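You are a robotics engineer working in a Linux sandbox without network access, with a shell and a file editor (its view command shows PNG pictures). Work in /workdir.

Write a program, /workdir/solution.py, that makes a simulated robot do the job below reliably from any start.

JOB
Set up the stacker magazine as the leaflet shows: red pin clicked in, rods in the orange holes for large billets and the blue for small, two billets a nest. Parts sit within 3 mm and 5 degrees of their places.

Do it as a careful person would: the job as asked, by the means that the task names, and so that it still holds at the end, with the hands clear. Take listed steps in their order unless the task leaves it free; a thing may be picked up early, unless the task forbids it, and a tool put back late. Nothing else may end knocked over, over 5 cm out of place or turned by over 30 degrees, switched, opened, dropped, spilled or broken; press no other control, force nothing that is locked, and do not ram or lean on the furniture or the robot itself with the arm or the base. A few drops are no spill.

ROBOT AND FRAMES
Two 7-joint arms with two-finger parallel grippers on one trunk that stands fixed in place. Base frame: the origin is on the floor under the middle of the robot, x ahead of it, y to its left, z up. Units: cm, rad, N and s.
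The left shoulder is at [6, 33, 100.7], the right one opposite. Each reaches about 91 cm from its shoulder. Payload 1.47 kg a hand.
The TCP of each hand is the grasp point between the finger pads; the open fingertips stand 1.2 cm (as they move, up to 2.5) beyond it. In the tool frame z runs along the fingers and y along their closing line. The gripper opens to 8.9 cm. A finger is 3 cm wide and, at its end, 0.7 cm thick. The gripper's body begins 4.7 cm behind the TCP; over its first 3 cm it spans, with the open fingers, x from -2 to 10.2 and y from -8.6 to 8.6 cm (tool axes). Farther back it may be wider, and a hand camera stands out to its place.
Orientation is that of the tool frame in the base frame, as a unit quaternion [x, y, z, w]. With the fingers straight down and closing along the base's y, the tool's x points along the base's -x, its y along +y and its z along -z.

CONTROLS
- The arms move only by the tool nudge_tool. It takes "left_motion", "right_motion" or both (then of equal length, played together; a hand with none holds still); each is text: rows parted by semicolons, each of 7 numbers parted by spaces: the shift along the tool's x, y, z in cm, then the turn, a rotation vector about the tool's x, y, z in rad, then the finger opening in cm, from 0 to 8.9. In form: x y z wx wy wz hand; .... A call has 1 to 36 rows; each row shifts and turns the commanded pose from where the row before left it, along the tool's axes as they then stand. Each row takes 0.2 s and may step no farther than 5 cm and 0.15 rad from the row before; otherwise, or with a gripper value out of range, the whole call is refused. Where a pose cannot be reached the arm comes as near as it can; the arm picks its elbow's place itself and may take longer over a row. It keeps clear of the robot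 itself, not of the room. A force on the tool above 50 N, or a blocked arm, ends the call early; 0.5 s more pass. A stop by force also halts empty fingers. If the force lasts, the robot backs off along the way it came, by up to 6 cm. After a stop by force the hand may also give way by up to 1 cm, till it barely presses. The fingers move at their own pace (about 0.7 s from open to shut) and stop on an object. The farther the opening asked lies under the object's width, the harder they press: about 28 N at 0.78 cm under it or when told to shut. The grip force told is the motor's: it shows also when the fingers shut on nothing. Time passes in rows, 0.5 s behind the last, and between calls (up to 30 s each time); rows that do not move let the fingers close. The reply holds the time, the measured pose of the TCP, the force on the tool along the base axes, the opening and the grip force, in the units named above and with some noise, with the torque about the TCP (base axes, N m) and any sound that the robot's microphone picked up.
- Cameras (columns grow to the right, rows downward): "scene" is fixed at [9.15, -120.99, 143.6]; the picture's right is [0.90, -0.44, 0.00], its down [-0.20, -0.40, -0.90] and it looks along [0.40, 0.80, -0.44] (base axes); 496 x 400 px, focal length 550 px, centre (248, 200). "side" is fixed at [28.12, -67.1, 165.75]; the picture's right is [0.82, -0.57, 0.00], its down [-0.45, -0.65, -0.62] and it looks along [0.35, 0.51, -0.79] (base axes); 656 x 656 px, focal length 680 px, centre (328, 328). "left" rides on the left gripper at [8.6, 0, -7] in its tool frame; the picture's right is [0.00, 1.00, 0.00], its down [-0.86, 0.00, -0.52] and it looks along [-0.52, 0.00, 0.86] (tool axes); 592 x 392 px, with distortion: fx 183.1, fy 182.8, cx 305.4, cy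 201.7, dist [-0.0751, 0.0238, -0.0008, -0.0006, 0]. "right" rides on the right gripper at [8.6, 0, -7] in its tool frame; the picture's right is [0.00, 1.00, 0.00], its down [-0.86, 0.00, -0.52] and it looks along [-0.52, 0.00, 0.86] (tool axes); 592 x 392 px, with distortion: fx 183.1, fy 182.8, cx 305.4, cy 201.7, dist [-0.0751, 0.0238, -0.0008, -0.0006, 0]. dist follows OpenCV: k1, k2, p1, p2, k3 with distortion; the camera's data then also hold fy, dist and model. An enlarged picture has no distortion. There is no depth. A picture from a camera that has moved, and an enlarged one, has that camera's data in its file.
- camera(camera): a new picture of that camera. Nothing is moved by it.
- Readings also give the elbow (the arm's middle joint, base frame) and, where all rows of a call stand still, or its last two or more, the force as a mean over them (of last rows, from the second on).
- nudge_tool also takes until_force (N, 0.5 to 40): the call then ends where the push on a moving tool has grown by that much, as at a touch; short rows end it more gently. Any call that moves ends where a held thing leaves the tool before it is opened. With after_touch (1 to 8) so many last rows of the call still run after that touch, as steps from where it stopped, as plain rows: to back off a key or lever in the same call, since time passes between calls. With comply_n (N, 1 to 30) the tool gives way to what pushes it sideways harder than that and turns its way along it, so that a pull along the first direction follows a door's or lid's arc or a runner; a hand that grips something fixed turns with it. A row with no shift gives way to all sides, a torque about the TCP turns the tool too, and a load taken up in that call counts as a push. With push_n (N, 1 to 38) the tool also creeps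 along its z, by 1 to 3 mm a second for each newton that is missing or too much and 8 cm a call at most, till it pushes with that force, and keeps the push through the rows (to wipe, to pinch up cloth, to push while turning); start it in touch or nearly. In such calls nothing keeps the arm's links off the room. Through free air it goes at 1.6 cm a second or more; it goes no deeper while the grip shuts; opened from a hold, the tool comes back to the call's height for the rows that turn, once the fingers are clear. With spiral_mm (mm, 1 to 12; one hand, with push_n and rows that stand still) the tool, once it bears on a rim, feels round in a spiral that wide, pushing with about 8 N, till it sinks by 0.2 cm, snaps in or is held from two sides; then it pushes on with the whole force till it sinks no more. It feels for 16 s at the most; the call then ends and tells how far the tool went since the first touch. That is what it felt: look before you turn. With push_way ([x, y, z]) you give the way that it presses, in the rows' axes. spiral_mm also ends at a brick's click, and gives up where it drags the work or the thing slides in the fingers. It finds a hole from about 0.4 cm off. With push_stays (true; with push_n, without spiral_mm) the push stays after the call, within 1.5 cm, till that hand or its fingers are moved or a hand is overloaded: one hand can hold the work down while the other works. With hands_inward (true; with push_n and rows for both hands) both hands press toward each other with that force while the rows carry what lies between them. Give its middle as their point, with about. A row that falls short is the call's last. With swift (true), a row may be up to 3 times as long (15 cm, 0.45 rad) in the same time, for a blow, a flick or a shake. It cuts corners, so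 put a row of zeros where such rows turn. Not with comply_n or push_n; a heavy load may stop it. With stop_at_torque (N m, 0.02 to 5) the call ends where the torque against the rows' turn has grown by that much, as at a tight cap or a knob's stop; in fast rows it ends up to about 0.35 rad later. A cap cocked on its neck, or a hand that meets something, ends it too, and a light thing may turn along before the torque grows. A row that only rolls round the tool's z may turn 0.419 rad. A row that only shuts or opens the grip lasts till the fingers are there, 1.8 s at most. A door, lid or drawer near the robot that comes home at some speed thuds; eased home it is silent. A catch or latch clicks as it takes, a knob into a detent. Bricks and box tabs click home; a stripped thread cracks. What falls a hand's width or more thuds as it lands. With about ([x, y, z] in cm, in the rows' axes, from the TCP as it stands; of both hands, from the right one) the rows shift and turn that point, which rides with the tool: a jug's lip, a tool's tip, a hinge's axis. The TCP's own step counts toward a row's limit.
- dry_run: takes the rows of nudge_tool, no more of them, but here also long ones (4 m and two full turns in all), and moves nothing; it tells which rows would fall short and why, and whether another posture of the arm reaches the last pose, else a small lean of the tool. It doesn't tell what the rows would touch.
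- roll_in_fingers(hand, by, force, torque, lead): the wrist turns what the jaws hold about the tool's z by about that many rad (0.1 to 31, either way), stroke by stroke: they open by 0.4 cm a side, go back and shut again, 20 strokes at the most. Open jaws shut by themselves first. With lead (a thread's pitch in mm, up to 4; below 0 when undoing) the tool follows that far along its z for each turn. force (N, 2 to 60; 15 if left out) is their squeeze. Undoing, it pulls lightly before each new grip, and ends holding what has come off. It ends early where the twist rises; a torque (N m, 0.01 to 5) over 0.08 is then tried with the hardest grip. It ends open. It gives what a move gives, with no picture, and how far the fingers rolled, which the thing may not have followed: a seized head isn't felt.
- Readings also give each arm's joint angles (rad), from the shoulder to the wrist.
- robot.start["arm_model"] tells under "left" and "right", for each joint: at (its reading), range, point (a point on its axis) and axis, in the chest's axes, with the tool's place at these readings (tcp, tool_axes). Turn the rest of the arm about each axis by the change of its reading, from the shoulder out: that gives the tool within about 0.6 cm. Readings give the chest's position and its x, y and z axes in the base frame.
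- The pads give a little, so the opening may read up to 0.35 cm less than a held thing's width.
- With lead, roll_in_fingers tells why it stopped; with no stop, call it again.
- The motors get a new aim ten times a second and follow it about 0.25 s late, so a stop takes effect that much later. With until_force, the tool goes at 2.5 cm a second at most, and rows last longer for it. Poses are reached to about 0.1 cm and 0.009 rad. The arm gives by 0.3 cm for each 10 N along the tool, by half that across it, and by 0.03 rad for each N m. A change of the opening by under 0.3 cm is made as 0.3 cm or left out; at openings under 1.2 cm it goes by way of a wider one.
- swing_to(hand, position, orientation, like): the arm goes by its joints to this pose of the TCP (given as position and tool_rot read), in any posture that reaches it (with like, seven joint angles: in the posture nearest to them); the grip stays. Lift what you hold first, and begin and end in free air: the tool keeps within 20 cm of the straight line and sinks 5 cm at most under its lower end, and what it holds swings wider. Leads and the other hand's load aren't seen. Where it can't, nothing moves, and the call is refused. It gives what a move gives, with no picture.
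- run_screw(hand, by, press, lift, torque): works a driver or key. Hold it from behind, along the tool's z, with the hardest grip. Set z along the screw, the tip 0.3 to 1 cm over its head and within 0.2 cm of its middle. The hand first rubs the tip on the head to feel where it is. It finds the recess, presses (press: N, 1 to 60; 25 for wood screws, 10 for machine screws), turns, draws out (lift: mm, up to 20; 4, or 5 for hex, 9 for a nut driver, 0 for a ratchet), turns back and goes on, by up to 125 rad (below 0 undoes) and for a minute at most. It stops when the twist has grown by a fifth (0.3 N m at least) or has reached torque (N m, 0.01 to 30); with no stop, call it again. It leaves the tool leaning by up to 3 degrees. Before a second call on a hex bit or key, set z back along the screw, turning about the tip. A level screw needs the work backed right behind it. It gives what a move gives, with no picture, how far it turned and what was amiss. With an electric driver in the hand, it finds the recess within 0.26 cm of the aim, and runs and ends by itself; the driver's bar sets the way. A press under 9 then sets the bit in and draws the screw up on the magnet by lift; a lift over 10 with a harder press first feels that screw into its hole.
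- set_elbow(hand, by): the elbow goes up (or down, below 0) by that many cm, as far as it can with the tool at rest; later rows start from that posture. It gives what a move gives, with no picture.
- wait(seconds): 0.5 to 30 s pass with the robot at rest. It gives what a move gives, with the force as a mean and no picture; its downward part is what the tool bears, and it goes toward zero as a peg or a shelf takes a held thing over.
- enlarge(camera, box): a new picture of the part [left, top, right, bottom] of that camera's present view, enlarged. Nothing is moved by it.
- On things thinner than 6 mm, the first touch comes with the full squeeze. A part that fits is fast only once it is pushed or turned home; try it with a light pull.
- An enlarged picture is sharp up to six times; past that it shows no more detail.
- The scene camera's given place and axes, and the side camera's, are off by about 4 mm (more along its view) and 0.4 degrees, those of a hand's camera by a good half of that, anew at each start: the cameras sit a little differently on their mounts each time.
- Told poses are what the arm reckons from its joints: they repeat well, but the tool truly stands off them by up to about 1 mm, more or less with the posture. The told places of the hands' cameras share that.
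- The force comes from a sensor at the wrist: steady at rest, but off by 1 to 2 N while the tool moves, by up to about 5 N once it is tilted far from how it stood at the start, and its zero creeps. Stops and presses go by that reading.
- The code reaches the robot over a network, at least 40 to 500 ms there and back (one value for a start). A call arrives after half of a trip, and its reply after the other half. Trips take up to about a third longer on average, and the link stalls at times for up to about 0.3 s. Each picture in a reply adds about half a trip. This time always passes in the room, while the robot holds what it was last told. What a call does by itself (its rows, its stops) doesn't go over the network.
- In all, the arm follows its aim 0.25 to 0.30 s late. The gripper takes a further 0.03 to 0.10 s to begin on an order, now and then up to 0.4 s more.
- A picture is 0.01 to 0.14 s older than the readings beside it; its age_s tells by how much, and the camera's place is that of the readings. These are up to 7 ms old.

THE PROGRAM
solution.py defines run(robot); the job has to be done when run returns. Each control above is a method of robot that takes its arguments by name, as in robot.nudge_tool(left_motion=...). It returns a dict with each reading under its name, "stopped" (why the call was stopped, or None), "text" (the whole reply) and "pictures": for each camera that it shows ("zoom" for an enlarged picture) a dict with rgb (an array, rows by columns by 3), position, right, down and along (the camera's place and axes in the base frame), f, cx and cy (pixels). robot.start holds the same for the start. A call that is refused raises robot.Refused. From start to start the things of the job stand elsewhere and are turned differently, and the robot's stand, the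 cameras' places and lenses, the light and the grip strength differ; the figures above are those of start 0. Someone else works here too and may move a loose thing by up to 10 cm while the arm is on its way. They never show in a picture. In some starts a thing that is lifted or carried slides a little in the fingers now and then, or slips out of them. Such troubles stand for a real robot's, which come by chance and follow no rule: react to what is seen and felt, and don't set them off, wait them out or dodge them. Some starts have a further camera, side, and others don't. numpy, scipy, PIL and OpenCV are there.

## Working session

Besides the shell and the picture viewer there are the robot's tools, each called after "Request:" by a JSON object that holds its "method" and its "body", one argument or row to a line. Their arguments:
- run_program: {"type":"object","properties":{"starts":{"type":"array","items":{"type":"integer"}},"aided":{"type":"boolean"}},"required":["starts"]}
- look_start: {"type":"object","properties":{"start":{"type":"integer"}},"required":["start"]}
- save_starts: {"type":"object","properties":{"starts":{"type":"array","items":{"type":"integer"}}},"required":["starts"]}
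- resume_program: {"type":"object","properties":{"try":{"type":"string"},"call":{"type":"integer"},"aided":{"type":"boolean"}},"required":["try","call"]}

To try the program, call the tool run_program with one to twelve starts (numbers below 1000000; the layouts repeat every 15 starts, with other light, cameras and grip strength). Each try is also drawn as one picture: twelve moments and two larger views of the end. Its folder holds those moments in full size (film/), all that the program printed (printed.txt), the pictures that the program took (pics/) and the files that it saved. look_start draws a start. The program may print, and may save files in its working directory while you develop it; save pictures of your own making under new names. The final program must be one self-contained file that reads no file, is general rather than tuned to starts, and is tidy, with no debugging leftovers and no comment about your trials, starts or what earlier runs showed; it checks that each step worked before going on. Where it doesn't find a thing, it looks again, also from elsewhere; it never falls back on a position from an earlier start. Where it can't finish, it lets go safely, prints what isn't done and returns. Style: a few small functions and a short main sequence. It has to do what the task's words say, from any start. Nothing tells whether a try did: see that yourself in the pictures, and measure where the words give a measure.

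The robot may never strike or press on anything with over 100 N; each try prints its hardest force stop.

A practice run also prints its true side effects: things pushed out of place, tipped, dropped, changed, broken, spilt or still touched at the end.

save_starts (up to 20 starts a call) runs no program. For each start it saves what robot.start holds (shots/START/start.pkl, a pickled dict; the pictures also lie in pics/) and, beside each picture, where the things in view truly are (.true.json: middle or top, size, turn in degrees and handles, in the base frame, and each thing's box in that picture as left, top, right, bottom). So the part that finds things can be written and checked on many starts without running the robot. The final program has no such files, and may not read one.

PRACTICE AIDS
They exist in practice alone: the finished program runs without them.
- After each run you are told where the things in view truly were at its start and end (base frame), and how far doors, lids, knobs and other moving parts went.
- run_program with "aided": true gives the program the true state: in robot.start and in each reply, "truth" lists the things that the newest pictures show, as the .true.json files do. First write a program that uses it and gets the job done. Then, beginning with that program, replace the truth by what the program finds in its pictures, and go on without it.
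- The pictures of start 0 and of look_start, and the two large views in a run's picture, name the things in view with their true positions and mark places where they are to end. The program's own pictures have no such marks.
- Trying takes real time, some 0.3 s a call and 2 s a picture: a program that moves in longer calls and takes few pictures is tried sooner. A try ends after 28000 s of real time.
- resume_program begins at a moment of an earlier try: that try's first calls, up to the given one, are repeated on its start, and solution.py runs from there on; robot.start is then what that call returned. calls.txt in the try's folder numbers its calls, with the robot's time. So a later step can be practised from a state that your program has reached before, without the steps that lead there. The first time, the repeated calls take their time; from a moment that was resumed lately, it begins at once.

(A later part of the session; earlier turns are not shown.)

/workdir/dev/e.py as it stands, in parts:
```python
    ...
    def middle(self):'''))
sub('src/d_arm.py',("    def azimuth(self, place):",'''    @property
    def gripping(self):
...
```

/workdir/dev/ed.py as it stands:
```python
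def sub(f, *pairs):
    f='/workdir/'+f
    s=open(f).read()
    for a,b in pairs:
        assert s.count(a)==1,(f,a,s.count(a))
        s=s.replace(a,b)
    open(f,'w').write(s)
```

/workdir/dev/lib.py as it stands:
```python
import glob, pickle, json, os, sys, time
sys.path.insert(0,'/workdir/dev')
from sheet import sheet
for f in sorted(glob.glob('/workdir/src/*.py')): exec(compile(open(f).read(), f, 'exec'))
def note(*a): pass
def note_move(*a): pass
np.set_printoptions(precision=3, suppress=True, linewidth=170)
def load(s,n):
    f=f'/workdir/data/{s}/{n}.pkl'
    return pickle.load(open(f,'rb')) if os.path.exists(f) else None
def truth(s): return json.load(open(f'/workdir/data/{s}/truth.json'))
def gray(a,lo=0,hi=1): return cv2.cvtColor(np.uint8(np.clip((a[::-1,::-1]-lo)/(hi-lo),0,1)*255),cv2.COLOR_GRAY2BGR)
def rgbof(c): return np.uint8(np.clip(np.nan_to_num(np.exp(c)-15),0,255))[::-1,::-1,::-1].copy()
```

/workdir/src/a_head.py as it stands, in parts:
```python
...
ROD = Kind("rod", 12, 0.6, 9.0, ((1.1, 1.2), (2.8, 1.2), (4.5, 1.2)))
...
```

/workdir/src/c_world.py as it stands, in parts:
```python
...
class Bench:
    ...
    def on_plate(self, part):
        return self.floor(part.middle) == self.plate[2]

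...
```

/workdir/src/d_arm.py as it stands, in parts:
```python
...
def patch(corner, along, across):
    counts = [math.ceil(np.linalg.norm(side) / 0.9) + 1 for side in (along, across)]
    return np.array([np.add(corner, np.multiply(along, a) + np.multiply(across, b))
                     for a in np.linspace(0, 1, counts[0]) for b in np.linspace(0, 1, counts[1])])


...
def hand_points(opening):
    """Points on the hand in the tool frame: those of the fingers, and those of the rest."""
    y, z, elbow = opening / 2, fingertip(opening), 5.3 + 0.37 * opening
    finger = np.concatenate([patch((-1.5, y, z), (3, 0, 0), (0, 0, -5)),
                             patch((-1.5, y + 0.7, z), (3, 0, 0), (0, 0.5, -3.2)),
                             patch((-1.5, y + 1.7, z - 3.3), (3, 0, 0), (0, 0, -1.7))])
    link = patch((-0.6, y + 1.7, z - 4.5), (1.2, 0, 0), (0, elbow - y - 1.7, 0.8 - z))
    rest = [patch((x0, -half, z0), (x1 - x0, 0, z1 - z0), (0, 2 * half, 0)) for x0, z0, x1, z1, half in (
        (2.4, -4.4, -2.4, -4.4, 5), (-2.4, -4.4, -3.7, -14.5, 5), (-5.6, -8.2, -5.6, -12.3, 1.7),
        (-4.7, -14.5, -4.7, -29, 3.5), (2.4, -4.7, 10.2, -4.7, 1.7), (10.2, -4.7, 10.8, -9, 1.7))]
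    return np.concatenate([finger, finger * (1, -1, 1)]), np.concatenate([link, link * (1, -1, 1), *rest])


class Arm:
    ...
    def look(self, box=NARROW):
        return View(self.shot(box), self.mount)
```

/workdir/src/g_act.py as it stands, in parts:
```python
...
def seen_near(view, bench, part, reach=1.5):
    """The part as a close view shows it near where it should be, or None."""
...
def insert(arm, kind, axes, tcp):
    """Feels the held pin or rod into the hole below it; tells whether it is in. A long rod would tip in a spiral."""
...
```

```bash
cd /workdir && cat src/e_plan.py src/f_find.py
```

```text
# ---------------------------------------------------------------- choosing how to take and put a part

@dataclass(eq=False)
class Hold:
    """How a part sits in the hand: the point on its axis that lies depth below its top, and that axis (tool frame)."""
    point: np.ndarray
    axis: np.ndarray
    depth: float
    width: float
    opening: float
    yaw: float
    tilt: float
    cost: float
    exact: bool

    @property
    def top(self):
        return self.point + self.depth * self.axis

    @property
    def loose(self):
        return self.width + 0.9


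@dataclass
class Pose:
    """The hand's yaw and tilt at a part, and how far the hand is above where the hold would have it."""
    cost: float
    yaw: float = 0.0
    tilt: float = 0.0
    rise: float = 0.0

    @property
    def axes(self):
        return frame(self.yaw, self.tilt)

    def tcp(self, hold, part):
        return part.top - hold.depth * part.axis - self.axes @ hold.point + self.rise * UP


@dataclass
class Move:
    cost: float
    arm: Arm
    hold: Hold
    part: Part
    taking: Pose
    place: Part = None
    putting: Pose = None

    @property
    def grip_tcp(self):
        return self.taking.tcp(self.hold, self.part)


def carry_height(bench, kind=None):
    """The height of the TCP at which a hand, and what it holds, passes over everything."""
    return bench.height + 17 + (3.8 if kind is ROD else 0)


def hold_of(part, yaw, tilt, depth, width, cost, offset=0.0):
    """The hold with the pads' middle at a depth below the part's top, or as near to that as the floor allows."""
    axes, point = frame(yaw, tilt), part.top - depth * part.axis
    tcp = point + offset - 1.1 * axes[:, 2]
    fingers = hand_points(width)[0] @ axes.T
    if part.lying:
        under = unit(part.axis[2] * part.axis - UP)
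        tcp -= under * max(0, np.max((tcp + fingers - point) @ under) - part.kind.radius - 0.3)
    tcp[2] += max(0, part.middle[2] - part.half_height + 0.25 - tcp[2] - fingers[:, 2].min())
    axis, opening = axes.T @ part.axis, min(1.5 * width + 0.9, width + 2.2)
    skew = math.asin(abs(axis[1])) if abs(axis[1]) < 0.83 else None
    if skew is not None:
        # The closing pads turn a part that lies askew between them straight.
        axis, opening = unit(axis * (1, 0, 1)), max(opening, width / math.cos(skew) + 0.8 + 3 * math.tan(skew))
    return Hold(axes.T @ (point - tcp), axis, depth, width, opening, yaw, tilt, cost, part.true and (skew or 0) < 0.5)


def holds(bench, part):
    """The ways to hold a part: across it, or end to end if it lies and is short."""
    kind = part.kind
    if not part.lying:
        tilts = (20, 25, 30, 40, 50) if part.axis[2] > 0 else (65,)
        return [hold_of(part, 0, tilt * DEG, *kind.grips[0], 0) for tilt in tilts]
    skews = (0, -12, 12, -24, 24, -38, 38, -52, 52)[:9 if kind is ROD else 3]
    found = [hold_of(part, part.bearing + (turn + skew) * DEG, tilt * DEG, *grip, 0.4 * rank + 0.1 * abs(skew))
             for rank, grip in enumerate(kind.grips)
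             for turn, skew, tilt in product((0, 180), skews, (-25, -15, 5, 20, 30, 45, 55))
             if abs(skew) < 30 or grip[0] > 2]
    for yaw in np.append(part.bearing + np.array([90, -90]) * DEG, bench.plate[3] + np.arange(4) * 90 * DEG):
        skew = abs(heading(yaw) @ part.axis)
        if skew < 0.5 and kind.length < 6 and part.true:
            for tilt, shift in product((0, 15, 20), np.arange(-1.2, 1.3, 0.2)):
                hold = hold_of(part, yaw, tilt * DEG, kind.length / 2, round(kind.length + 0.5 * skew, 1),
                               3 + 2 * skew + 10 * abs(shift), shift * heading(yaw))
                foot = hold.top - kind.length * hold.axis
                if abs(foot[0]) < 1.8 and foot[2] < fingertip(hold.width):
                    found.append(hold)
    if kind in (LARGE, SMALL):
        found += [hold_of(part, part.bearing + turn * DEG, tilt * DEG, kind.length / 2, kind.length, 8, lift * kind.radius * UP)
                  for turn, tilt, lift in product((90, -90), (0, 15, 30), (0.5, 0.8, 0.95))]
    return found


def orientations(bench, hold, place):
    """The yaws and tilts at which a part in that hold stands or lies as it should."""
    pitch = math.atan2(hold.axis[0], -hold.axis[2])
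    for tilt in {round(wrapped(tilt), 5) for tilt in (hold.tilt, *(pitch + np.arange(4) * 90 * DEG))}:
        axis = frame(0.0, tilt) @ hold.axis
        if -31 * DEG < tilt < 81 * DEG and abs(axis[2] - place.axis[2]) < (0.1 if place.lying else 1e-6):
            if abs(hold.axis[1]) < 0.5 or abs(tilt - hold.tilt) < 1e-3:
                yaws = ([place.bearing - math.atan2(axis[1], axis[0])] if place.lying
                        else bench.plate[3] + np.arange(48) * 7.5 * DEG)
                yield from ((yaw, tilt) for yaw in yaws)


def best_pose(arm, bench, hold, part, choices, opening, slack=0.0):
    """Of some yaws and tilts, the hand's best pose for having a part at its place, or up to slack above it."""
    azimuth, poses = arm.azimuth(part.top), []
    for yaw, tilt in choices:
        pose = Pose(0, yaw, tilt)
        turn, axes, tcp = wrapped(yaw - azimuth), pose.axes, pose.tcp(hold, part)
        above = at_height(tcp, carry_height(bench, part.kind))
        spare = min(arm.spare_reach(tcp, axes), arm.spare_reach(above, axes) + 0.5)
        if spare > 1 and abs(turn) < (0.9 if tilt > LEVEL else 2.8):
            poses.append(Pose(0.4 * turn ** 2 + 1.5 * abs(tilt - USUAL) + 3 / min(spare, 6), azimuth + turn, tilt))
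    if not poses:
        return Pose(math.inf)
    blocks = [block for block in bench.blocks() if apart(block, part.top) < 32 + block[5]]
    fingers, body = hand_points(opening)
    points = np.concatenate([fingers, hand_points(hold.width)[0], body])
    margin = np.where(np.arange(len(points)) < 2 * len(fingers), 0, 0.4)
    best = Pose(math.inf)
    for rise in np.arange(0, slack + 0.1, 0.25)[::-1]:
        for pose in sorted(poses, key=lambda pose: pose.cost):
            if pose.cost + 3 * rise + 1 / 1.2 >= best.cost:
                break
            hand = pose.tcp(hold, part) + rise * UP + points @ pose.axes.T
            room = min(np.min(bench.clearance(hand, blocks) - margin), 1.2)
            cost = pose.cost + 3 * rise + 1 / max(room, 0.01)
            if room <= 0.1 or np.min(hand[:, 2] - margin) < bench.height + 0.15:
                poses.remove(pose)
            elif cost < best.cost:
                best = Pose(cost, pose.yaw, pose.tilt, rise)
    return best


def takings(arms, bench, parts):
    """All ways to take one of the parts. Ways that have failed cost more; a hand leaves to the other its near rods."""
    parts = parts + [part.flipped() for part in parts if part.lying and part.kind is not PIN]
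    for part in parts:
        for arm, hold in product(arms, holds(bench, part)):
            choices = [(hold.yaw, hold.tilt)] if part.lying else orientations(bench, hold, part)
            pose = best_pose(arm, bench.without(part), hold, part, choices, hold.opening)
            if pose.cost < math.inf:
                move = Move(pose.cost + hold.cost, arm, hold, part, pose)
                move.cost += 4 * bench.failures(move.grip_tcp, 0.5)
                move.cost -= 0.1 * apart(part.top, arm.shoulder * (1, -1, 1)) * (part.kind is ROD and not part.lying)
                yield move


def slack_at(bench, place):
    """How far above its place a part may be let go: a billet as soon as the rods guide it."""
    if place.kind in (LARGE, SMALL) and bench.on_plate(place):
        return bench.plate[2] - HOLE_DEPTH + ROD.length - 1.2 - (place.top[2] - place.kind.length)
    return 0.75 if place.lying else 0.0


def best_move(bench, moves, place):
    """The best of some ways to take a part, completed by a way to put it in that place; or None."""
    best, known = None, {}
    for move in sorted(moves, key=lambda move: move.cost):
        hold = move.hold
        if best and move.cost + 1.3 > best.cost:
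            break
        if hold.exact or bench.floor(place.middle) == bench.height:
            key = (move.arm, hold.tilt, hold.depth, *hold.point.round(2), *hold.axis.round(2))
            if key not in known:
                known[key] = best_pose(move.arm, bench.without(move.part), hold, place, orientations(bench, hold, place),
                                       hold.loose, slack_at(bench, place))
            if move.cost + known[key].cost < (best.cost if best else math.inf):
                best = replace(move, cost=move.cost + known[key].cost, place=place, putting=known[key])
    return best


def resting_places(bench, kind):
    """Free places where a part can be put down to be taken anew: standing first, and far from the bench's edge."""
    spots = [on(bench.plate, (-14.5, y), -PLATE_SIZE[2]) for y in sorted(range(-24, 25, 4), key=abs)]
    if kind is PIN:
        spots = [on(bench.plate, (-3.5, -5.75))] + spots
    standing = ([on(bench.rack, hole, -RACK_DEPTH) for hole in RACK_HOLES] if kind is ROD else [] if kind is PIN else spots)
    places = [Part(kind, foot + kind.length * UP, UP) for foot in standing]
    places += [Part(kind, spot + kind.radius * UP + axis * kind.length / 2, axis)
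               for spot in spots for axis in heading(np.radians([0, 45, -45, 90, -90, 135, -135]))]
    for place in places:
        spine = place.top - np.outer(np.linspace(0, 1, 5) * kind.length, place.axis)
        blocks = [block for block in bench.blocks() if block[2] > bench.floor(place.middle)]
        if bench.clearance(spine - place.lying * kind.radius * UP, blocks).min() > kind.radius + 1.5:
            yield place


def detour(arms, bench, moves, goal, stages=2):
    """The best of some ways to take a part, on to a resting place from which the goal can be reached; or None."""
    found = []
    for place in resting_places(bench, goal.kind) if moves and stages else ():
        first = (stages > 1 or not place.lying) and best_move(bench, moves, place)
        onward = first and plan(arms, bench.without(first.part), [place], goal, (stages - 1) * place.lying)
        if onward:
            found.append((first.cost + onward.cost + 4 * (bench.floor(place.middle) == bench.height), first))
        if len(found) == 4:
            break
    return min(found, key=lambda item: item[0], default=(0, None))[1]


def plan(arms, bench, parts, goal, stages=2):
    """The best move of one of the parts, to the goal or else towards it; or None."""
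    moves = list(takings(arms, bench, parts))
    return best_move(bench, moves, goal) or detour(arms, bench, moves, goal, stages)


def rods_in_the_way(arms, bench, part, goal):
    """The fewest placed rods that have to go for a fallen part to be taken out from among them."""
    rods = [rod for rod in bench.placed if rod.kind is ROD]
    bare = bench.without(*rods)

    def met(move):
        hand = np.concatenate([*hand_points(move.hold.opening), hand_points(move.hold.width)[0]])
        return [rod for rod in rods if distance_to(rod.block, move.grip_tcp + hand @ move.taking.axes.T).min() < 0.55]

    moves = [replace(move, cost=move.cost + 5 * len(met(move))) for move in takings(arms, bare, [part])]
    move = detour(arms, bare, moves, goal)
    return met(move) if move else []



# ---------------------------------------------------------------- looking over the bench

# Where the left hand looks down from, round by round, as (x, y from the bench's middle); the right hand mirrors it.
LOOKOUTS = [[(62, 14), (66, 40)], [(54, 24), (54, 42)], [(69, 20), (70, 34)]]


def overview(arms, middle, spots):
    """Wide pictures of both hands from above some spots, as (arm, picture)."""
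    shots = []
    for arm in sorted(arms, key=lambda arm: -apart(arm.tcp, arm.home)):
        make_way(arms, arm)
        for x, y in spots:
            arm.travel(np.array([x, middle + y * arm.sign, arm.home[2] - 1]), 0.0, USUAL)
            arm.spread()
            shots.append((arm, arm.shot(WIDE)))
    return shots


def make_way(arms, arm):
    for other in arms:
        if other is not arm:
            other.park()


def find_plate(views):
    """The plate's pose, roughly, from the pattern of its rings; or None."""
    found = []
    for depth in np.arange(34, 50, 1.3):
        places = grid(np.array([70, 0, views[0].origin[2] - depth]), (22, 45), 0.25)
        rings = np.array([ring_map(view, places, 0.25) for view in views])
        maps = {1: rings.max(0), -1: -rings.min(0)}
        found.append(best_pose_of([(point, maps[warmth]) for point, warmth in RINGS], places, 0.25))
    score, plate = max(found, key=lambda item: item[0])
    note('plate', score, plate)  #DEV
    return plate if score > 0.5 else None


def find_rack(views, bench):
    """The rack's pose from the pattern of its rods' tops; or None."""
    height = RACK_SIZE[2] - RACK_DEPTH + ROD.length
    places = grid(on(bench.plate, (0, 0), height - PLATE_SIZE[2]), (20, 55), 0.1)
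    tops = np.max([circle_map(view, places, 0.1, ROD.radius) for view in views], 0)
    tops *= np.linalg.norm(places - bench.plate[:3], axis=-1) > 24
    score, rack = best_pose_of([(hole, tops) for hole in RACK_HOLES], places, 0.1)
    note('rack', score, rack)  #DEV
    return rack - (0, 0, height - RACK_SIZE[2], 0) if score > 0.55 else None


def study_plate(arms, plate, shots):
    """Each hand views the plate from three sides, which tells how its camera sits; gives the plate's pose."""
    poses = []
    for arm in sorted(arms, key=lambda arm: -apart(arm.tcp, arm.home)):
        make_way(arms, arm)
        target = on(plate, (0, 6 * arm.sign))
        azimuth, own = arm.azimuth(target), [shot for owner, shot in shots if owner is arm]
        spot = arm.shoulder + min(apart(target, arm.shoulder) - 3, 69) * heading(azimuth)
        spot[2] = plate[2] + 15
        for turn, tilt in ((-75, 25), (0, 45), (75, 25)):
            arm.travel(spot, azimuth + turn * DEG, tilt * DEG)
            own.append(arm.shot())
        arm.mount, pose = calibrate(own, *calibrate(own, arm.mount, plate))
        poses.append(pose)
    return np.mean(poses, 0)


def standing_in(views, bench, kind, floor, rise=0.0):
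    """Parts that stand on a floor, or so far above it, as (score, part). Holes look like rods' tops but are black."""
    step = 0.1 if kind is ROD else 0.15
    places = grid(at_height(bench.plate, floor + rise + kind.length), (30, 75), step)
    maps = [circle_map(view, places, step, kind.radius - 0.03) *
            (view.colours(places)[..., 0] > np.median(view.image[..., 0]) - 0.6) for view in views]
    score = np.sort([widened(each, 2) for each in maps], 0)[-2:].mean(0) if kind is ROD else np.max(maps, 0)
    score *= (bench.floor(places) == floor) & (bench.clearance(places, []) > 0)
    for value, cell in peaks(score, places, 0.6, 1 + kind.radius):
        side = 0 if kind is ROD else best_ends(views, kind, places[cell] - [np.outer((kind.length, 0), UP)])[0]
        yield value + side / 4, Part(kind, places[cell], UP)


def resting_part(views, bench, kind, ends):
    """The cylinder near two ends, lying level if that fits as well as any slope; (score, part)."""
    score, ends = fit_ends(views, kind, ends, (1, 1, 1))
    level = ends * (1, 1, 0) + (bench.floor(ends.mean(0)) + kind.radius) * UP
    level_score, level = fit_ends(views, kind, level, (1, 1, 0))
    is_level = level_score > score - 0.05 or np.abs(ends - level)[:, 2].max() < 0.5
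    score, ends = (level_score, level) if is_level else (score - 0.05, ends)
    axis = unit(ends[1] - ends[0])
    spine = ends.mean(0) + np.outer(np.linspace(-0.5, 0.5, 9), kind.length * axis)
    gap = np.min(spine[:, 2] - bench.floor(spine)) - kind.radius * math.hypot(*axis[:2])
    possible = -1 < gap < (1.5 if kind is ROD else 8) and bench.clearance(ends.mean(0), []) > 0.3
    return score * possible, Part(kind, spine[-1], axis)


def fallen_in(views, bench, kind):
    """Rods or billets that lie or lean anywhere, as (score, part): each bar of one view is sought in depth."""
    heights, found = bench.height + kind.radius + np.arange(0, 11, 0.45), []
    for view in views:
        for ends in bars_in(view, kind, heights[4]):
            near = [other for other in views if not np.isnan(other.colours(ends[None])).any()]
            if len(near) > 1 and bench.clearance(ends.mean(0), []) > 0:
                trials = np.array([view.towards(ends, np.c_[pair,]) for pair in product(heights, heights)
                                   if abs(pair[0] - pair[1]) < 0.9 * kind.length])
                slides = np.multiply.outer(np.arange(-1, 1.1, 0.25), unit(np.diff(trials, axis=1)))
                score, ends = best_ends(near, kind, (trials + slides).reshape(-1, 2, 3))
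                if score > 0.5:
                    found.append(resting_part(near, bench, kind, ends))
    return found


def cocked_in(views, bench):
    """Rods that are wedged askew in the mouth of a hole, as (score, part)."""
    tops = [-ROD.length * frame(yaw, tilt)[:, 2] for yaw, tilt in product(np.arange(36) * 10 * DEG, np.radians([16, 24, 31]))]
    for mouth in [on(bench.plate, point, -0.4) for point, _ in RINGS] + [on(bench.rack, hole, -0.4) for hole in RACK_HOLES]:
        score, ends = best_ends(views, ROD, np.array([(mouth, mouth + top) for top in tops]))
        if score > 0.55:
            yield resting_part(views, bench, ROD, ends)


def parts_in(views, bench, kind, anywhere):
    """Parts of a kind where they are kept, or else anywhere that they may have fallen, as (score, part)."""
    if kind is PIN:
        return [pin for view in views for pin in pins_in(view, bench)]
    plate, rack = bench.plate[2], bench.rack[2]
    levels = ([(rack, -RACK_DEPTH), (bench.height, 0), (rack, 0), (plate, 0), (plate, -HOLE_DEPTH)] if kind is ROD else
              [(bench.height, 0), (rack, 0), (plate, 0), (plate, kind.length), (plate, ROD.length - HOLE_DEPTH)])
    found = [item for level in levels[:None if anywhere else 1] for item in standing_in(views, bench, kind, *level)]
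    if anywhere:
        found += [*fallen_in(views, bench, kind), *(cocked_in(views, bench) if kind is ROD else ())]
    return found


def take_stock(views, bench, thorough):
    """Notes the loose parts that the views show; tells whether that is all of them."""
    bench.loose = []
    for anywhere, kind in product((False, True)[:1 + thorough], KINDS):
        found = parts_in(views, bench, kind, anywhere) if bench.missing(kind) else []
        for score, part in sorted(found, key=lambda item: 0.1 * bench.failures(item[1].middle, 4) - item[0]):
            if bench.missing(kind) and score > 0.68 and bench.has_room_for(part):
                bench.loose.append(part)
                if anywhere: note('FOUND', kind.name, score, part.middle, 'b%.0f e%.0f' % (part.bearing / DEG, math.asin(part.axis[2]) / DEG))  #DEV
        if found: note('stock', kind.name, bench.missing(kind), *['%.2f' % s for s in sorted([s for s, p in found])[::-1][:14]])  #DEV
    return not any(map(bench.missing, KINDS))


def survey(arms, bench):
    """Looks for the loose parts, from further spots as long as some are missing; gives the views."""
    views = []
    for spots in LOOKOUTS:
        views += [View(shot, arm.mount) for arm, shot in overview(arms, bench.plate[1], spots)]
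        if bench.rack is None:
            bench.leaflet, bench.rack = leaflet_foot(views, bench), find_rack(views, bench)
        if bench.rack is not None and take_stock(views, bench, spots is LOOKOUTS[-1]):
            break
    if bench.rack is None:
        raise Trouble("the rack of rods was not found")
    return views


def label_kind(views, bench, nest):
    """The billets that a nest is for: its label is orange for large and blue for small."""
    places = grid(on(bench.plate, nest + LABEL), (0.5, 2), 0.05)
    warmth = np.nansum([np.exp(view.colours(places)) @ (1, 0, -1) for view in views], 0)
    note('label', warmth.mean())  #DEV
    return LARGE if np.sum(warmth ** 3) > 0 else SMALL


def find_bench(arms):
    """Looks for the magazine's plate, to which all else is related, and measures its pose."""
    shots = []
    for x in (62, 54, 69):
        shots += overview(arms, 0.0, [(x, 19)])
        plate = find_plate([View(shot, arm.mount) for arm, shot in shots])
        if plate is not None:
            for arm in arms:
                arm.keep_from(plate[1] + WALL)
            return Bench(study_plate(arms, plate, shots))
    raise Trouble("the magazine's plate was not found")
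```

```bash
cd /workdir && cat src/g_act.py
```

```text
# ---------------------------------------------------------------- handling the parts

# Where a rod that has missed its hole is tried next.
PECKS = np.vstack([np.zeros(3), 0.42 * heading(np.arange(6) * 60 * DEG), 0.8 * heading(np.arange(10) * 36 * DEG)])


def seen_near(view, bench, part, reach=1.5):
    """The part as a close view shows it near where it should be, or None."""
    if part.kind is PIN:
        overlap, pin = (fit_pin(view, bench, [part]) if part.axis[2] > 0.7 else
                        loose_pin(view, bench, part.top - 1.3 * part.axis))
        note('   pin', part.top, overlap, pin.top, pin.bearing / DEG)  #DEV
        return pin if overlap > 0.6 else None
    top = find_circle(view, part.top, part.kind.radius, reach)
    return None if top is None else replace(part, top=top)


def hover(arms, bench, move):
    """Brings the open hand above the part of a move."""
    make_way(arms, move.arm)
    move.arm.travel(at_height(move.grip_tcp, carry_height(bench)), move.taking.yaw, move.taking.tilt)
    move.arm.spread(max(move.arm.opening, min(move.hold.opening + 2, WIDEST)))


def straighten(arm, bench, rod):
    """Pinches a rod that leans in the rack upright, as which it then stays; gives the rod as it now stands."""
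    top = min((on(bench.rack, hole, ROD.length - RACK_DEPTH) for hole in RACK_HOLES + [SPARE_HOLE]),
              key=lambda top: apart(top, rod.top))
    if not 0.65 < math.dist(top, rod.top) < 1.6:
        return rod
    across = math.atan2(*(rod.top - top)[1::-1]) + 90 * DEG - arm.azimuth(top)
    yaw = arm.azimuth(top) + np.clip(wrapped(2 * across) / 2, -0.7, 0.7)
    tcp = top - frame(yaw, USUAL) @ (0, 0, fingertip(1.2) - 0.5)
    note('STRAIGHTEN', rod.top, top)  #DEV
    arm.travel(at_height(tcp, carry_height(bench)), yaw, USUAL)
    arm.opening = 4.2
    if arm.move(tcp, frame(yaw, USUAL), until_force=4):
        arm.grip(1.4)
        arm.grip(4.2)
    arm.rise(carry_height(bench))
    return seen_near(arm.look(), bench, replace(rod, top=top)) or rod


def examine(arm, bench, part):
    """Notes exactly where the part under the hand is. A fallen rod or billet is known from many views already."""
    if part.lying and part.kind is not PIN:
        return part
    seen = seen_near(arm.look(), bench, part)
    if seen is None:
        bench.failed.append(part.middle)
        raise Trouble(f"a {part.kind.name} is not where it was")
    seen = straighten(arm, bench, seen) if part.kind is ROD else seen
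    bench.forget(part)
    bench.loose.append(seen)
    return seen


def holding(arm, hold):
    return abs(arm.width - hold.width) < 0.55


def touch_down(arm, hold):
    """Feels for what a thin part lies on, and stands so that the closing fingertips just clear it."""
    start, growth = arm.tcp, (fingertip(hold.width) - fingertip(hold.opening)) * math.cos(hold.tilt)
    arm.move(start - (growth + 0.7) * UP, stride=0.12, until_force=3)
    note('   touch_down', arm.stopped, arm.tcp - start, growth)  #DEV
    arm.move(arm.tcp + (growth + 0.05) * UP if arm.stopped else start - 0.15 * UP)


def take(bench, move):
    """Grips a part and lifts it; gives the hold as it came about."""
    arm, hold, part, pose, tcp = move.arm, move.hold, move.part, move.taking, move.grip_tcp
    arm.travel(at_height(tcp, carry_height(bench)), pose.yaw, pose.tilt)
    arm.opening = hold.opening
    arm.move(at_height(tcp, min(tcp[2] + 4, arm.tcp[2])), pose.axes, until_force=8)
    if not part.lying or part.kind is PIN:
        seen = seen_near(arm.look(), bench, part)
        if seen is None or apart(seen.top, part.top) > 0.7:
            raise Trouble(f"a {part.kind.name} has been moved")
    if arm.move(tcp, pose.axes, until_force=6):
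        if part.kind is ROD and part.axis[2] == 0:
            touch_down(arm, hold)
        arm.grip(hold.width - 0.9)
    if not (arm.gripping and holding(arm, hold)):
        bench.failed.append(tcp)
        raise Trouble(f"the fingers missed a {part.kind.name}")
    hold = replace(hold, point=hold.point + arm.axes.T @ (tcp - arm.tcp) * (1, 0, 1))
    bench.forget(part)
    if not (arm.rise(carry_height(bench, part.kind)) and holding(arm, hold)):
        raise Trouble(f"a {part.kind.name} was lost in lifting")
    return hold


def aim(arm, bench, hold, place):
    """From one picture of the held part and the plate below it: the TCP that brings the part to its place."""
    arm.stay()
    view, held = arm.look(), Part(place.kind, arm.tcp + arm.axes @ hold.top, place.axis)
    seen = place.kind is not ROD and seen_near(view, bench, held) or held
    drift = plate_drift(view, bench.plate, place.top) * bench.on_plate(place)
    note('   aim: held off (tool)', arm.axes.T @ (seen.top - held.top), 'drift', drift)  #DEV
    return arm.tcp + place.top + drift - seen.top


def ease_down(arm, unloaded, force, lowest):
    """Pushes down in short steps up to a force, a height or a snap. It gives way sideways, or the part would jam."""
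    aim_at = arm.tcp
    for _ in range(40):
        load = arm.force - unloaded
        if load[2] > force or arm.tcp[2] < lowest or "snap" in arm.heard:
            break
        step = np.append(np.clip(0.03 * load[:2], -0.1, 0.1), -0.14)
        aim_at = aim_at + step
        arm.play([(*(arm.axes.T @ step), 0, 0, 0), np.zeros(6), np.zeros(6)])
    if aim_at[2] < arm.tcp[2] - 0.3:
        arm.play([(*(arm.axes.T @ (0.85 * (arm.tcp - aim_at))), 0, 0, 0)])


def insert(arm, kind, axes, tcp):
    """Feels the held pin or rod into the hole below it; tells whether it is in. A long rod would tip in a spiral."""
    rim = tcp[2] + 1.2
    for offset in PECKS if kind is ROD else PECKS[:1]:
        arm.move(tcp + offset + 2.7 * UP, axes, until_force=8)
        unloaded = arm.force
        arm.move(tcp + offset - 0.4 * UP, axes, until_force=8)
        note('   put: short by', arm.tcp - tcp)  #DEV
        if kind is PIN and arm.tcp[2] > rim:
            arm.stay(push_n=10, spiral_mm=5, push_way=list(-arm.axes[2]))
            note('   spiral: short by', arm.tcp - tcp)  #DEV
        if arm.tcp[2] < rim if kind is PIN else arm.tcp[2] > tcp[2] + 0.3:
            ease_down(arm, unloaded, 23 if kind is PIN else 9, tcp[2] - 0.6)
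            note('   eased: short by', arm.tcp - tcp)  #DEV
        if arm.tcp[2] < rim or not arm.gripping:
            break
        arm.move(at_height(arm.tcp, tcp[2] + 2.7))
    return arm.tcp[2] < rim


def put(bench, move, hold):
    """Carries the held part to its place, feels it in and lets go."""
    arm, place, pose = move.arm, move.place, move.putting
    tcp = pose.tcp(hold, place)
    arm.travel(at_height(tcp, carry_height(bench, place.kind)), pose.yaw, pose.tilt)
    if not place.lying:
        tcp = aim(arm, bench, hold, place) + pose.rise * UP
    arm.move(at_height(tcp, arm.tcp[2]), pose.axes)
    if not holding(arm, hold):
        raise Trouble(f"a {place.kind.name} was lost on the way")
    if place.kind in (PIN, ROD) and not place.lying:
        arrived = insert(arm, place.kind, pose.axes, tcp)
    else:
        arm.move(tcp, pose.axes, until_force=6)
        note('   put: short by', arm.tcp - tcp)  #DEV
        arrived = arm.tcp[2] < tcp[2] + (1.5 if place.lying else 0.8)
    if not (arrived and holding(arm, hold)):
        raise Trouble(f"a {place.kind.name} did not get to its place")
    arm.grip(hold.loose)
    arm.rise(carry_height(bench))


def let_go(bench, move):
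    """Frees the hand after a failed step. What it still holds is lowered to where it was taken from."""
    arm, tcp = move.arm, move.grip_tcp
    if arm.gripping:
        if apart(arm.tcp, tcp) > 1:
            with suppress(Trouble):
                arm.travel(at_height(tcp, carry_height(bench, move.part.kind)), move.taking.yaw, move.taking.tilt)
        arm.move(at_height(arm.tcp, min(arm.tcp[2], tcp[2])), until_force=6)
        arm.grip(arm.width + 0.9)
    arm.rise(carry_height(bench))


def press_home(arm, bench, place):
    """Presses on the pin's head with the shut fingertips until it snaps in; tells whether it did."""
    for turn in (0, 30, -30):
        if "snap" in arm.heard:
            return True
        tilt, yaw = 20 * DEG, arm.azimuth(place.top) + turn * DEG
        tcp = place.top - frame(yaw, tilt) @ (-1.5, 0, fingertip(0))
        arm.travel(at_height(tcp, carry_height(bench)), yaw, tilt)
        arm.spread(0.0)
        arm.move(tcp + 2.5 * UP, frame(yaw, tilt))
        unloaded = arm.force
        arm.move(tcp, until_force=4)
        ease_down(arm, unloaded, 35, tcp[2] - 0.5)
        note('   press', arm.tcp - tcp)  #DEV
        arm.rise(carry_height(bench))
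    return "snap" in arm.heard


def carry_out(arms, bench, move, goal):
    """Makes a move, planned anew from a close look at its part, and checks that the part sits as it should."""
    arm = move.arm
    try:
        hover(arms, bench, move)
        part = examine(arm, bench, move.part)
        if part is not move.part:
            move = plan([arm], bench, [part], goal) or move
        note_plan(move, goal)  #DEV
        arm.heard = ""
        put(bench, move, take(bench, move))
    except Trouble:
        let_go(bench, move)
        raise
    if move.place is goal and bench.on_plate(goal):
        if not (press_home(arm, bench, goal) if goal.kind is PIN else seen_near(arm.look(), bench, goal, 0.6)):
            raise Trouble(f"a {goal.kind.name} does not sit in its place")
    bench.loose.append(move.place)


def dig_out(arms, bench, part, rods, goal):
    """Takes some rods back to the rack, and then the fallen part that they were in the way of out to a resting place."""
    note('DIG', part.middle, [rod.top for rod in rods])  #DEV
    for rod in rods:
        moves = list(takings(arms, bench, [rod]))
        holes = sorted(resting_places(bench, ROD), key=lambda place: (place.lying, -apart(place.top, part.top)))
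        if move := next(filter(None, (best_move(bench, moves, hole) for hole in holes)), None):
            carry_out(arms, bench, move, move.place)
    move = detour(arms, bench, list(takings(arms, bench, [part])), goal)
    if move is None:
        raise Trouble(f"a fallen {part.kind.name} is out of reach")
    carry_out(arms, bench, move, move.place)


def advance(arms, bench, goal):
    """Makes the next move towards a goal. A fallen part goes first, as it may be in the way and gets harder to reach."""
    parts = [part for part in bench.loose if part.kind is goal.kind]
    stored = [part for part in parts if not (part.lying or bench.on_plate(part))]
    for part in (part for part in parts if part not in stored):
        if move := plan(arms, bench, [part], goal):
            return carry_out(arms, bench, move, goal)
        if (bench.on_plate(part) or not stored) and (rods := rods_in_the_way(arms, bench, part, goal)):
            return dig_out(arms, bench, part, rods, goal)
    if move := plan(arms, bench, stored, goal):
        return carry_out(arms, bench, move, goal)
    raise Trouble(f"no {goal.kind.name} is in reach")


def fill(arms, bench, goals):
    """Fills the places in their order. Where a step fails, it surveys the bench and tries anew."""
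    troubles = []
    for _ in range(5 * len(goals)):
        bench.note_placed(goals)
        goal = next((goal for goal in goals if goal not in bench.placed), None)
        if goal is None:
            return
        try:
            advance(arms, bench, goal)
        except Trouble as trouble:
            note('TROUBLE', trouble)  #DEV
            troubles.append((goal, str(trouble)))
            if troubles.count(troubles[-1]) > 4:
                raise
            survey(arms, bench)
    raise Trouble(f"no {goal.kind.name} could be put in its place")


def centre(arms, bench, billet):
    """Shifts a top billet, which the rods leave some play, to the middle of its nest."""
    moves = [Move(0, arm, hold, billet, best_pose(arm, bench.without(billet), hold, billet,
                                                  orientations(bench, hold, billet), hold.loose, 1.25))
             for arm, hold in product(arms, holds(bench, billet))]
    move = min(moves, key=lambda move: move.taking.cost)
    if move.taking.cost == math.inf:
        raise Trouble(f"a {billet.kind.name} could not be checked in its nest")
    arm, axes = move.arm, move.taking.axes
    hover(arms, bench, move)
    for allowed in (0.15, 0.15, 0.2, 0.3):
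        arm.stay()
        view = arm.look()
        seen, drift = seen_near(view, bench, billet, 0.8), plate_drift(view, bench.plate, billet.top)
        if seen is None:
            break
        offset, tcp = seen.top - billet.top - drift, move.grip_tcp + drift
        note('CENTRE', billet.kind.name, offset, 'drift', drift, truth_off(billet))  #DEV
        if np.linalg.norm(offset) < allowed:
            return
        arm.opening = move.hold.loose
        if arm.move(tcp + offset, axes, until_force=6):
            arm.grip(move.hold.width - 0.4)
            arm.move(arm.tcp - offset, until_force=10)
            arm.grip(move.hold.loose)
        arm.rise(carry_height(bench))
    raise Trouble(f"a {billet.kind.name} does not sit in the middle of its nest")


def places_to_fill(bench, kinds):
    """The places of all parts, in the leaflet's order."""
    plate, nests = bench.plate, list(zip(NESTS, kinds))
    yield Part(PIN, on(plate, RED_HOLE, PIN.length - PIN_SHAFT), UP)
    for nest, kind in nests:
        for hole in ORANGE if kind is LARGE else BLUE:
            yield Part(ROD, on(plate, nest + hole, ROD.length - HOLE_DEPTH), UP)
    for layer in (1, 2):
        for nest, kind in nests:
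            yield Part(kind, on(plate, nest, layer * kind.length), UP)


def run(robot):
    robot = Recorder(robot)  #DEV
    arms = [Arm(robot, "left"), Arm(robot, "right")]
    try:
        bench = find_bench(arms)
        views = survey(arms, bench)
        _pickle.dump(dict(plate=bench.plate, rack=bench.rack, leaflet=bench.leaflet), open('bench.pkl', 'wb'))  #DEV
        goals = list(places_to_fill(bench, [label_kind(views, bench, nest) for nest in NESTS]))
        fill(arms, bench, goals)
        for billet in goals[-len(NESTS):]:
            centre(arms, bench, billet)
    except Trouble as trouble:
        print("Not done:", trouble)
        note('NOT DONE', trouble)  #DEV
    for arm in sorted(arms, key=lambda arm: -apart(arm.tcp, arm.home)):
        with suppress(Trouble):
            arm.park()
```

```bash
cd /workdir && cp -r src src_v5 && cat dev/ed.py && cat dev/t6.py && cat dev/cases.py && cat dev/build.py
```

```text
def sub(f, *pairs):
    f='/workdir/'+f
    s=open(f).read()
    for a,b in pairs:
        assert s.count(a)==1,(f,a,s.count(a))
        s=s.replace(a,b)
    open(f,'w').write(s)
from lib import *
def note_move(*a): pass
W=pickle.load(open('tmp/worlds.pkl','rb'))
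class Rb: start=pickle.load(open('shots/0/start.pkl','rb'))
arms=[Arm(Rb,'left'),Arm(Rb,'right')]
def desc(m): return '%s t%.0f y%.0f c%.1f>t%.0f y%.0f c%.1f%s'%(m.arm.side[0],m.taking.tilt/DEG,m.taking.yaw/DEG,m.taking.cost,m.putting.tilt/DEG,m.putting.yaw/DEG,m.putting.cost,' r%.1f'%m.putting.rise if m.putting.rise else '')
pinonly='pin' in sys.argv
for s in map(int,[a for a in sys.argv[1:] if a!='pin']):
    w=W[s]; b=Bench(w['plate']); b.rack=w['rack']; b.leaflet=w['leaflet']
    for a in arms: a.keep_from(b.plate[1]+WALL)
    b.loose=[Part(PIN,*w['pin'])]+[Part(ROD,on(b.rack,h,6.9),UP) for h in RACK_HOLES]+[Part(LARGE if 'large' in n else SMALL,q,UP) for n,q in w['billets']]
    t0=time.time(); out=[]; worst=0
    for g in list(places_to_fill(b,[LARGE,SMALL,LARGE]))[:1 if pinonly else 99]:
        for i in range(3):
            t1=time.time(); m=plan(arms,b,[p for p in b.loose if p.kind is g.kind],g); worst=max(worst,time.time()-t1)
            if m is None: out.append('FAIL '+g.kind.name); break
            b.forget(m.part); out.append(g.kind.name[0]+':'+desc(m)+('' if m.place is g else ' STAGE w%.1f %s %.0f'%(m.hold.width,m.place.top[:2].round(),m.place.bearing/DEG)))
            if m.place is g: b.placed.append(g); break
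            b.loose.append(m.place)
    print(s,'rack %.0f'%b.rack[1],'%.0fs worst %.0f'%(time.time()-t0,worst),' | '.join(out if len(sys.argv)<4 else [o for o in out if o[0] in 'pF' or 'STAGE' in o]+[''.join(o[2] for o in out)]))
from lib import *
class Rb: start=pickle.load(open('shots/0/start.pkl','rb'))
arms=[Arm(Rb,'left'),Arm(Rb,'right')]
K={k.name:k for k in KINDS}
def cases(runs):
    """each fallen rod/billet once: (tag, bench with only regular parts, part, goal, truth)"""
    for run in runs:
        seen=[]
        for f in sorted(glob.glob(f'runs/{run}/b[0-9]*.pkl'),key=lambda f:int(f.split('/b')[-1][:-4])):
            d=pickle.load(open(f,'rb'))
            parts=[Part(K[n],t,a) for n,t,a in d['loose']]
            for p in parts:
                if p.lying and p.kind is not PIN and not any(math.dist(p.middle,q)<.8 for q in seen):
                    t=min(d['truth'],key=lambda t:math.dist(t['centre'],p.middle))
                    if p.kind is ROD and (math.dist(t['centre'],p.middle)>1.2 or t['tilt']<10): continue
                    seen.append(p.middle)
                    b=Bench(d['plate']); b.rack,b.leaflet=d['rack'],d['leaflet']
                    b.placed=[Part(K[n],t_,a) for n,t_,a in d['placed'] if t_[2]>70]
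                    b.loose=[q for q in parts if not q.lying and b.floor(q.top)!=b.plate[2] and q.top[2]<84]+[p]
                    g=next((g for g in places_to_fill(b,[LARGE,SMALL,LARGE]) if g.kind is p.kind and not any(math.dist(g.top,q.top)<.5 for q in b.placed)),None)
                    for a in arms: a.keep_from(b.plate[1]+WALL)
                    if g: yield run[-2:]+f.split('/')[-1][:-4],b,p,g,t
def desc(m): return '%s t%.0f y%.0f d%.1f o%.1f c%.1f>t%.0f c%.1f%s'%(m.arm.side[0],m.taking.tilt/DEG,m.taking.yaw/DEG,m.hold.depth,m.hold.opening,m.taking.cost,m.putting.tilt/DEG,m.putting.cost,'' if not m.place.lying else ' S')
def where(b,p): return '%s (%.1f,%.1f,%.1f) b%.0f e%.0f n%d'%(p.kind.name[:5],*(p.middle-(*b.plate[:2],0)),p.bearing/DEG,math.asin(p.axis[2])/DEG,len(b.placed)-1)
RUNS=['024_start6%d'%i for i in (0,1,2,3,4,6)]
LOG=[]
def carry_out(arms,bench,move,goal):
    LOG.append(('%s(%.0f,%.0f)>'%(move.part.kind.name[0],*(move.part.middle-bench.plate[:3])[:2]))+desc(move)+'(%.0f,%.0f)'%tuple((move.place.middle-bench.plate[:3])[:2])); bench.forget(move.part); bench.loose.append(move.place)
import lib; lib.carry_out=carry_out
def simulate(b,p,g):
    G=list(places_to_fill(b,[LARGE,SMALL,LARGE])); G=[q for q in G if q.kind is p.kind or any(math.dist(q.top,r.top)<.5 for r in b.placed)]; b.loose+=b.placed; b.placed=[]; LOG.clear(); t0=time.time()
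    for i in range(14):
        b.note_placed(G); goal=next((g for g in G if g not in b.placed),None)
        if not any(q.lying or b.on_plate(q) for q in b.loose): return 'OK %.0fs'%(time.time()-t0)
        try: advance(arms,b,goal)
        except Trouble as t: return 'FAIL %s %.0fs'%(t,time.time()-t0)
    return 'LOOP'
if __name__=='__main__':
  for tag,b,p,g,t in cases(RUNS):
    if len(sys.argv)>1 and tag not in sys.argv: continue
    print(tag,where(b,p),simulate(b,p,g),' | '.join(LOG),flush=True)
import glob, sys
src=''.join(open(f).read() for f in sorted(glob.glob('/workdir/src/*.py')))
if 'final' in sys.argv: src=''.join(l for l in src.splitlines(True) if not l.rstrip().endswith('#DEV'))
else: src+=open('/workdir/dev/devtail.py').read()
for a in sys.argv[1:]:
    if a.startswith('mode_'): src+=open(f'/workdir/dev/{a}.py').read()
compile(src,'solution.py','exec'); open('/workdir/solution.py','w').write(src); print(len(src.splitlines()),'lines')
```

```bash
cd /workdir && python dev/t6.py pin $(seq 15 29) > tmp/t6_old.txt 2>&1; python - <<'E'
import sys; sys.path.insert(0,'dev')
from ed import sub
sub('src/d_arm.py',('''    finger = np.concatenate([patch((-1.5, y, z), (3, 0, 0), (0, 0, -5)),
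                             patch((-1.5, y + 0.7, z), (3, 0, 0), (0, 0.5, -3.2)),
                             patch((-1.5, y + 1.7, z - 3.3), (3, 0, 0), (0, 0, -1.7))])
''','''    finger = np.concatenate([patch((-1.5, y + thickness, z - back), (3, 0, 0), (0, 0, -length))
                             for thickness, back, length in ((0, 0, 5), (0.7, 0, 0.9), (1.45, 1.3, 1.8), (1.7, 3.3, 1.7))])
'''))
sub('src/g_act.py',('''    seen = seen_near(arm.look(), bench, part)
    if seen is None:
        bench.failed''','''    seen = seen_near(arm.look(), bench, part, 0.6 if part.kind is ROD and bench.on_plate(part) else 1.5)
    if seen is None:
        bench.failed'''),('''        seen = seen_near(arm.look(), bench, part)
        if seen is None or apart''','''        seen = seen_near(arm.look(), bench, part, 0.8)
        if seen is None or apart'''))
E
python dev/t6.py pin $(seq 15 29) > tmp/t6_new.txt 2>&1; cat tmp/t6_old.txt; echo; cat tmp/t6_new.txt
```

```text
15 rack 24 3s worst 3 p:l t30 y51 c1.6>t30 y0 c1.7 STAGE w2.4 [60. -8.] 0 | p:r t-15 y-0 c2.7>t75 y30 c2.5 | lr
16 rack 24 2s worst 2 p:l t20 y45 c3.5>t20 y-135 c3.0 STAGE w1.0 [59. -7.] 45 | p:r t-15 y45 c2.9>t75 y30 c3.1 | lr
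17 rack 29 3s worst 3 p:r t20 y0 c2.3>t20 y27 c3.5 r0.2 STAGE w4.8 [67. -8.] 135 | p:r t-15 y135 c7.2>t75 y30 c2.5 | rr
18 rack 24 1s worst 1 p:l t-15 y-105 c4.0>t75 y-30 c2.5 | l
19 rack 24 1s worst 1 p:r t-25 y183 c5.0>t65 y53 c2.4 | r
20 rack 29 3s worst 3 p:l t30 y-33 c2.1>t30 y-0 c1.5 STAGE w1.0 [60. -3.] 0 | p:r t-15 y-0 c3.0>t75 y30 c2.5 | lr
21 rack 29 0s worst 0 p:l t-15 y147 c4.8>t75 y-30 c3.1 | l
22 rack 44 3s worst 3 p:l t0 y0 c4.7>t0 y-39 c4.4 r0.2 STAGE w4.7 [67.  4.] -135 | p:l t-15 y-135 c7.1>t75 y-30 c2.5 | ll
23 rack 14 2s worst 2 p:r t0 y180 c6.3>t0 y24 c4.1 r0.2 STAGE w4.8 [ 69. -22.] 90 | p:r t-15 y90 c6.5>t75 y15 c2.5 | rr
24 rack 24 2s worst 2 p:l t5 y-42 c2.2>t5 y-0 c2.2 STAGE w1.0 [60. -9.] 0 | p:r t-15 y0 c2.7>t75 y30 c2.5 | lr
25 rack 24 3s worst 2 p:l t20 y-48 c1.9>t20 y-0 c2.3 STAGE w1.0 [60. -5.] 0 | p:r t-15 y0 c2.9>t75 y8 c2.6 | lr
26 rack 24 0s worst 0 p:r t-15 y156 c10.8>t75 y0 c3.2 | r
27 rack 34 0s worst 0 p:l t-15 y42 c3.3>t75 y-22 c2.5 | l
28 rack 19 4s worst 3 p:l t20 y-39 c1.8>t20 y0 c1.7 STAGE w2.4 [60. -2.] 0 | p:r t-15 y0 c3.4>t75 y23 c2.7 | lr
29 rack 29 2s worst 2 p:l t15 y-0 c5.3>t15 y-27 c2.1 STAGE w4.8 [56. -5.] -135 | p:l t-15 y-135 c3.7>t75 y-45 c2.6 | ll

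15 rack 24 3s worst 3 p:l t30 y51 c1.6>t30 y0 c1.7 STAGE w2.4 [60. -8.] 0 | p:r t-15 y-0 c2.7>t75 y30 c2.5 | lr
16 rack 24 2s worst 2 p:l t20 y45 c3.5>t20 y-135 c3.0 STAGE w1.0 [59. -7.] 45 | p:r t-15 y45 c2.9>t75 y30 c3.1 | lr
17 rack 29 3s worst 3 p:r t20 y0 c2.3>t20 y27 c3.5 r0.2 STAGE w4.8 [67. -8.] 135 | p:r t-15 y135 c7.2>t75 y30 c2.5 | rr
18 rack 24 1s worst 1 p:l t-15 y-105 c4.0>t75 y-30 c2.5 | l
19 rack 24 1s worst 1 p:r t-25 y183 c5.0>t65 y53 c2.4 | r
20 rack 29 3s worst 3 p:l t30 y-33 c3.2>t30 y-0 c1.5 STAGE w1.0 [60. -3.] 0 | p:r t-15 y-0 c3.0>t75 y30 c2.5 | lr
21 rack 29 0s worst 0 p:l t-15 y147 c4.8>t75 y-30 c3.1 | l
22 rack 44 3s worst 3 p:l t0 y0 c4.7>t0 y-39 c4.4 r0.2 STAGE w4.7 [67.  4.] -135 | p:l t-15 y-135 c7.1>t75 y-30 c2.5 | ll
23 rack 14 2s worst 2 p:r t0 y180 c6.4>t0 y24 c4.1 r0.2 STAGE w4.8 [ 69. -22.] 90 | p:r t-15 y90 c6.5>t75 y15 c2.5 | rr
24 rack 24 2s worst 2 p:l t5 y-42 c2.2>t5 y-0 c2.2 STAGE w1.0 [60. -9.] 0 | p:r t-15 y0 c2.7>t75 y30 c2.5 | lr
25 rack 24 3s worst 2 p:l t20 y-48 c1.9>t20 y-0 c2.3 STAGE w1.0 [60. -5.] 0 | p:r t-15 y0 c2.9>t75 y8 c2.6 | lr
26 rack 24 0s worst 0 p:r t-15 y156 c10.8>t75 y0 c3.2 | r
27 rack 34 0s worst 0 p:l t-15 y42 c3.3>t75 y-22 c2.5 | l
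28 rack 19 4s worst 3 p:l t20 y-39 c1.8>t20 y0 c1.7 STAGE w2.4 [60. -2.] 0 | p:r t-15 y0 c3.4>t75 y23 c2.7 | lr
29 rack 29 2s worst 2 p:l t15 y-0 c5.3>t15 y-27 c2.1 STAGE w4.8 [56. -5.] -135 | p:l t-15 y-135 c3.7>t75 y-45 c2.6 | ll
```

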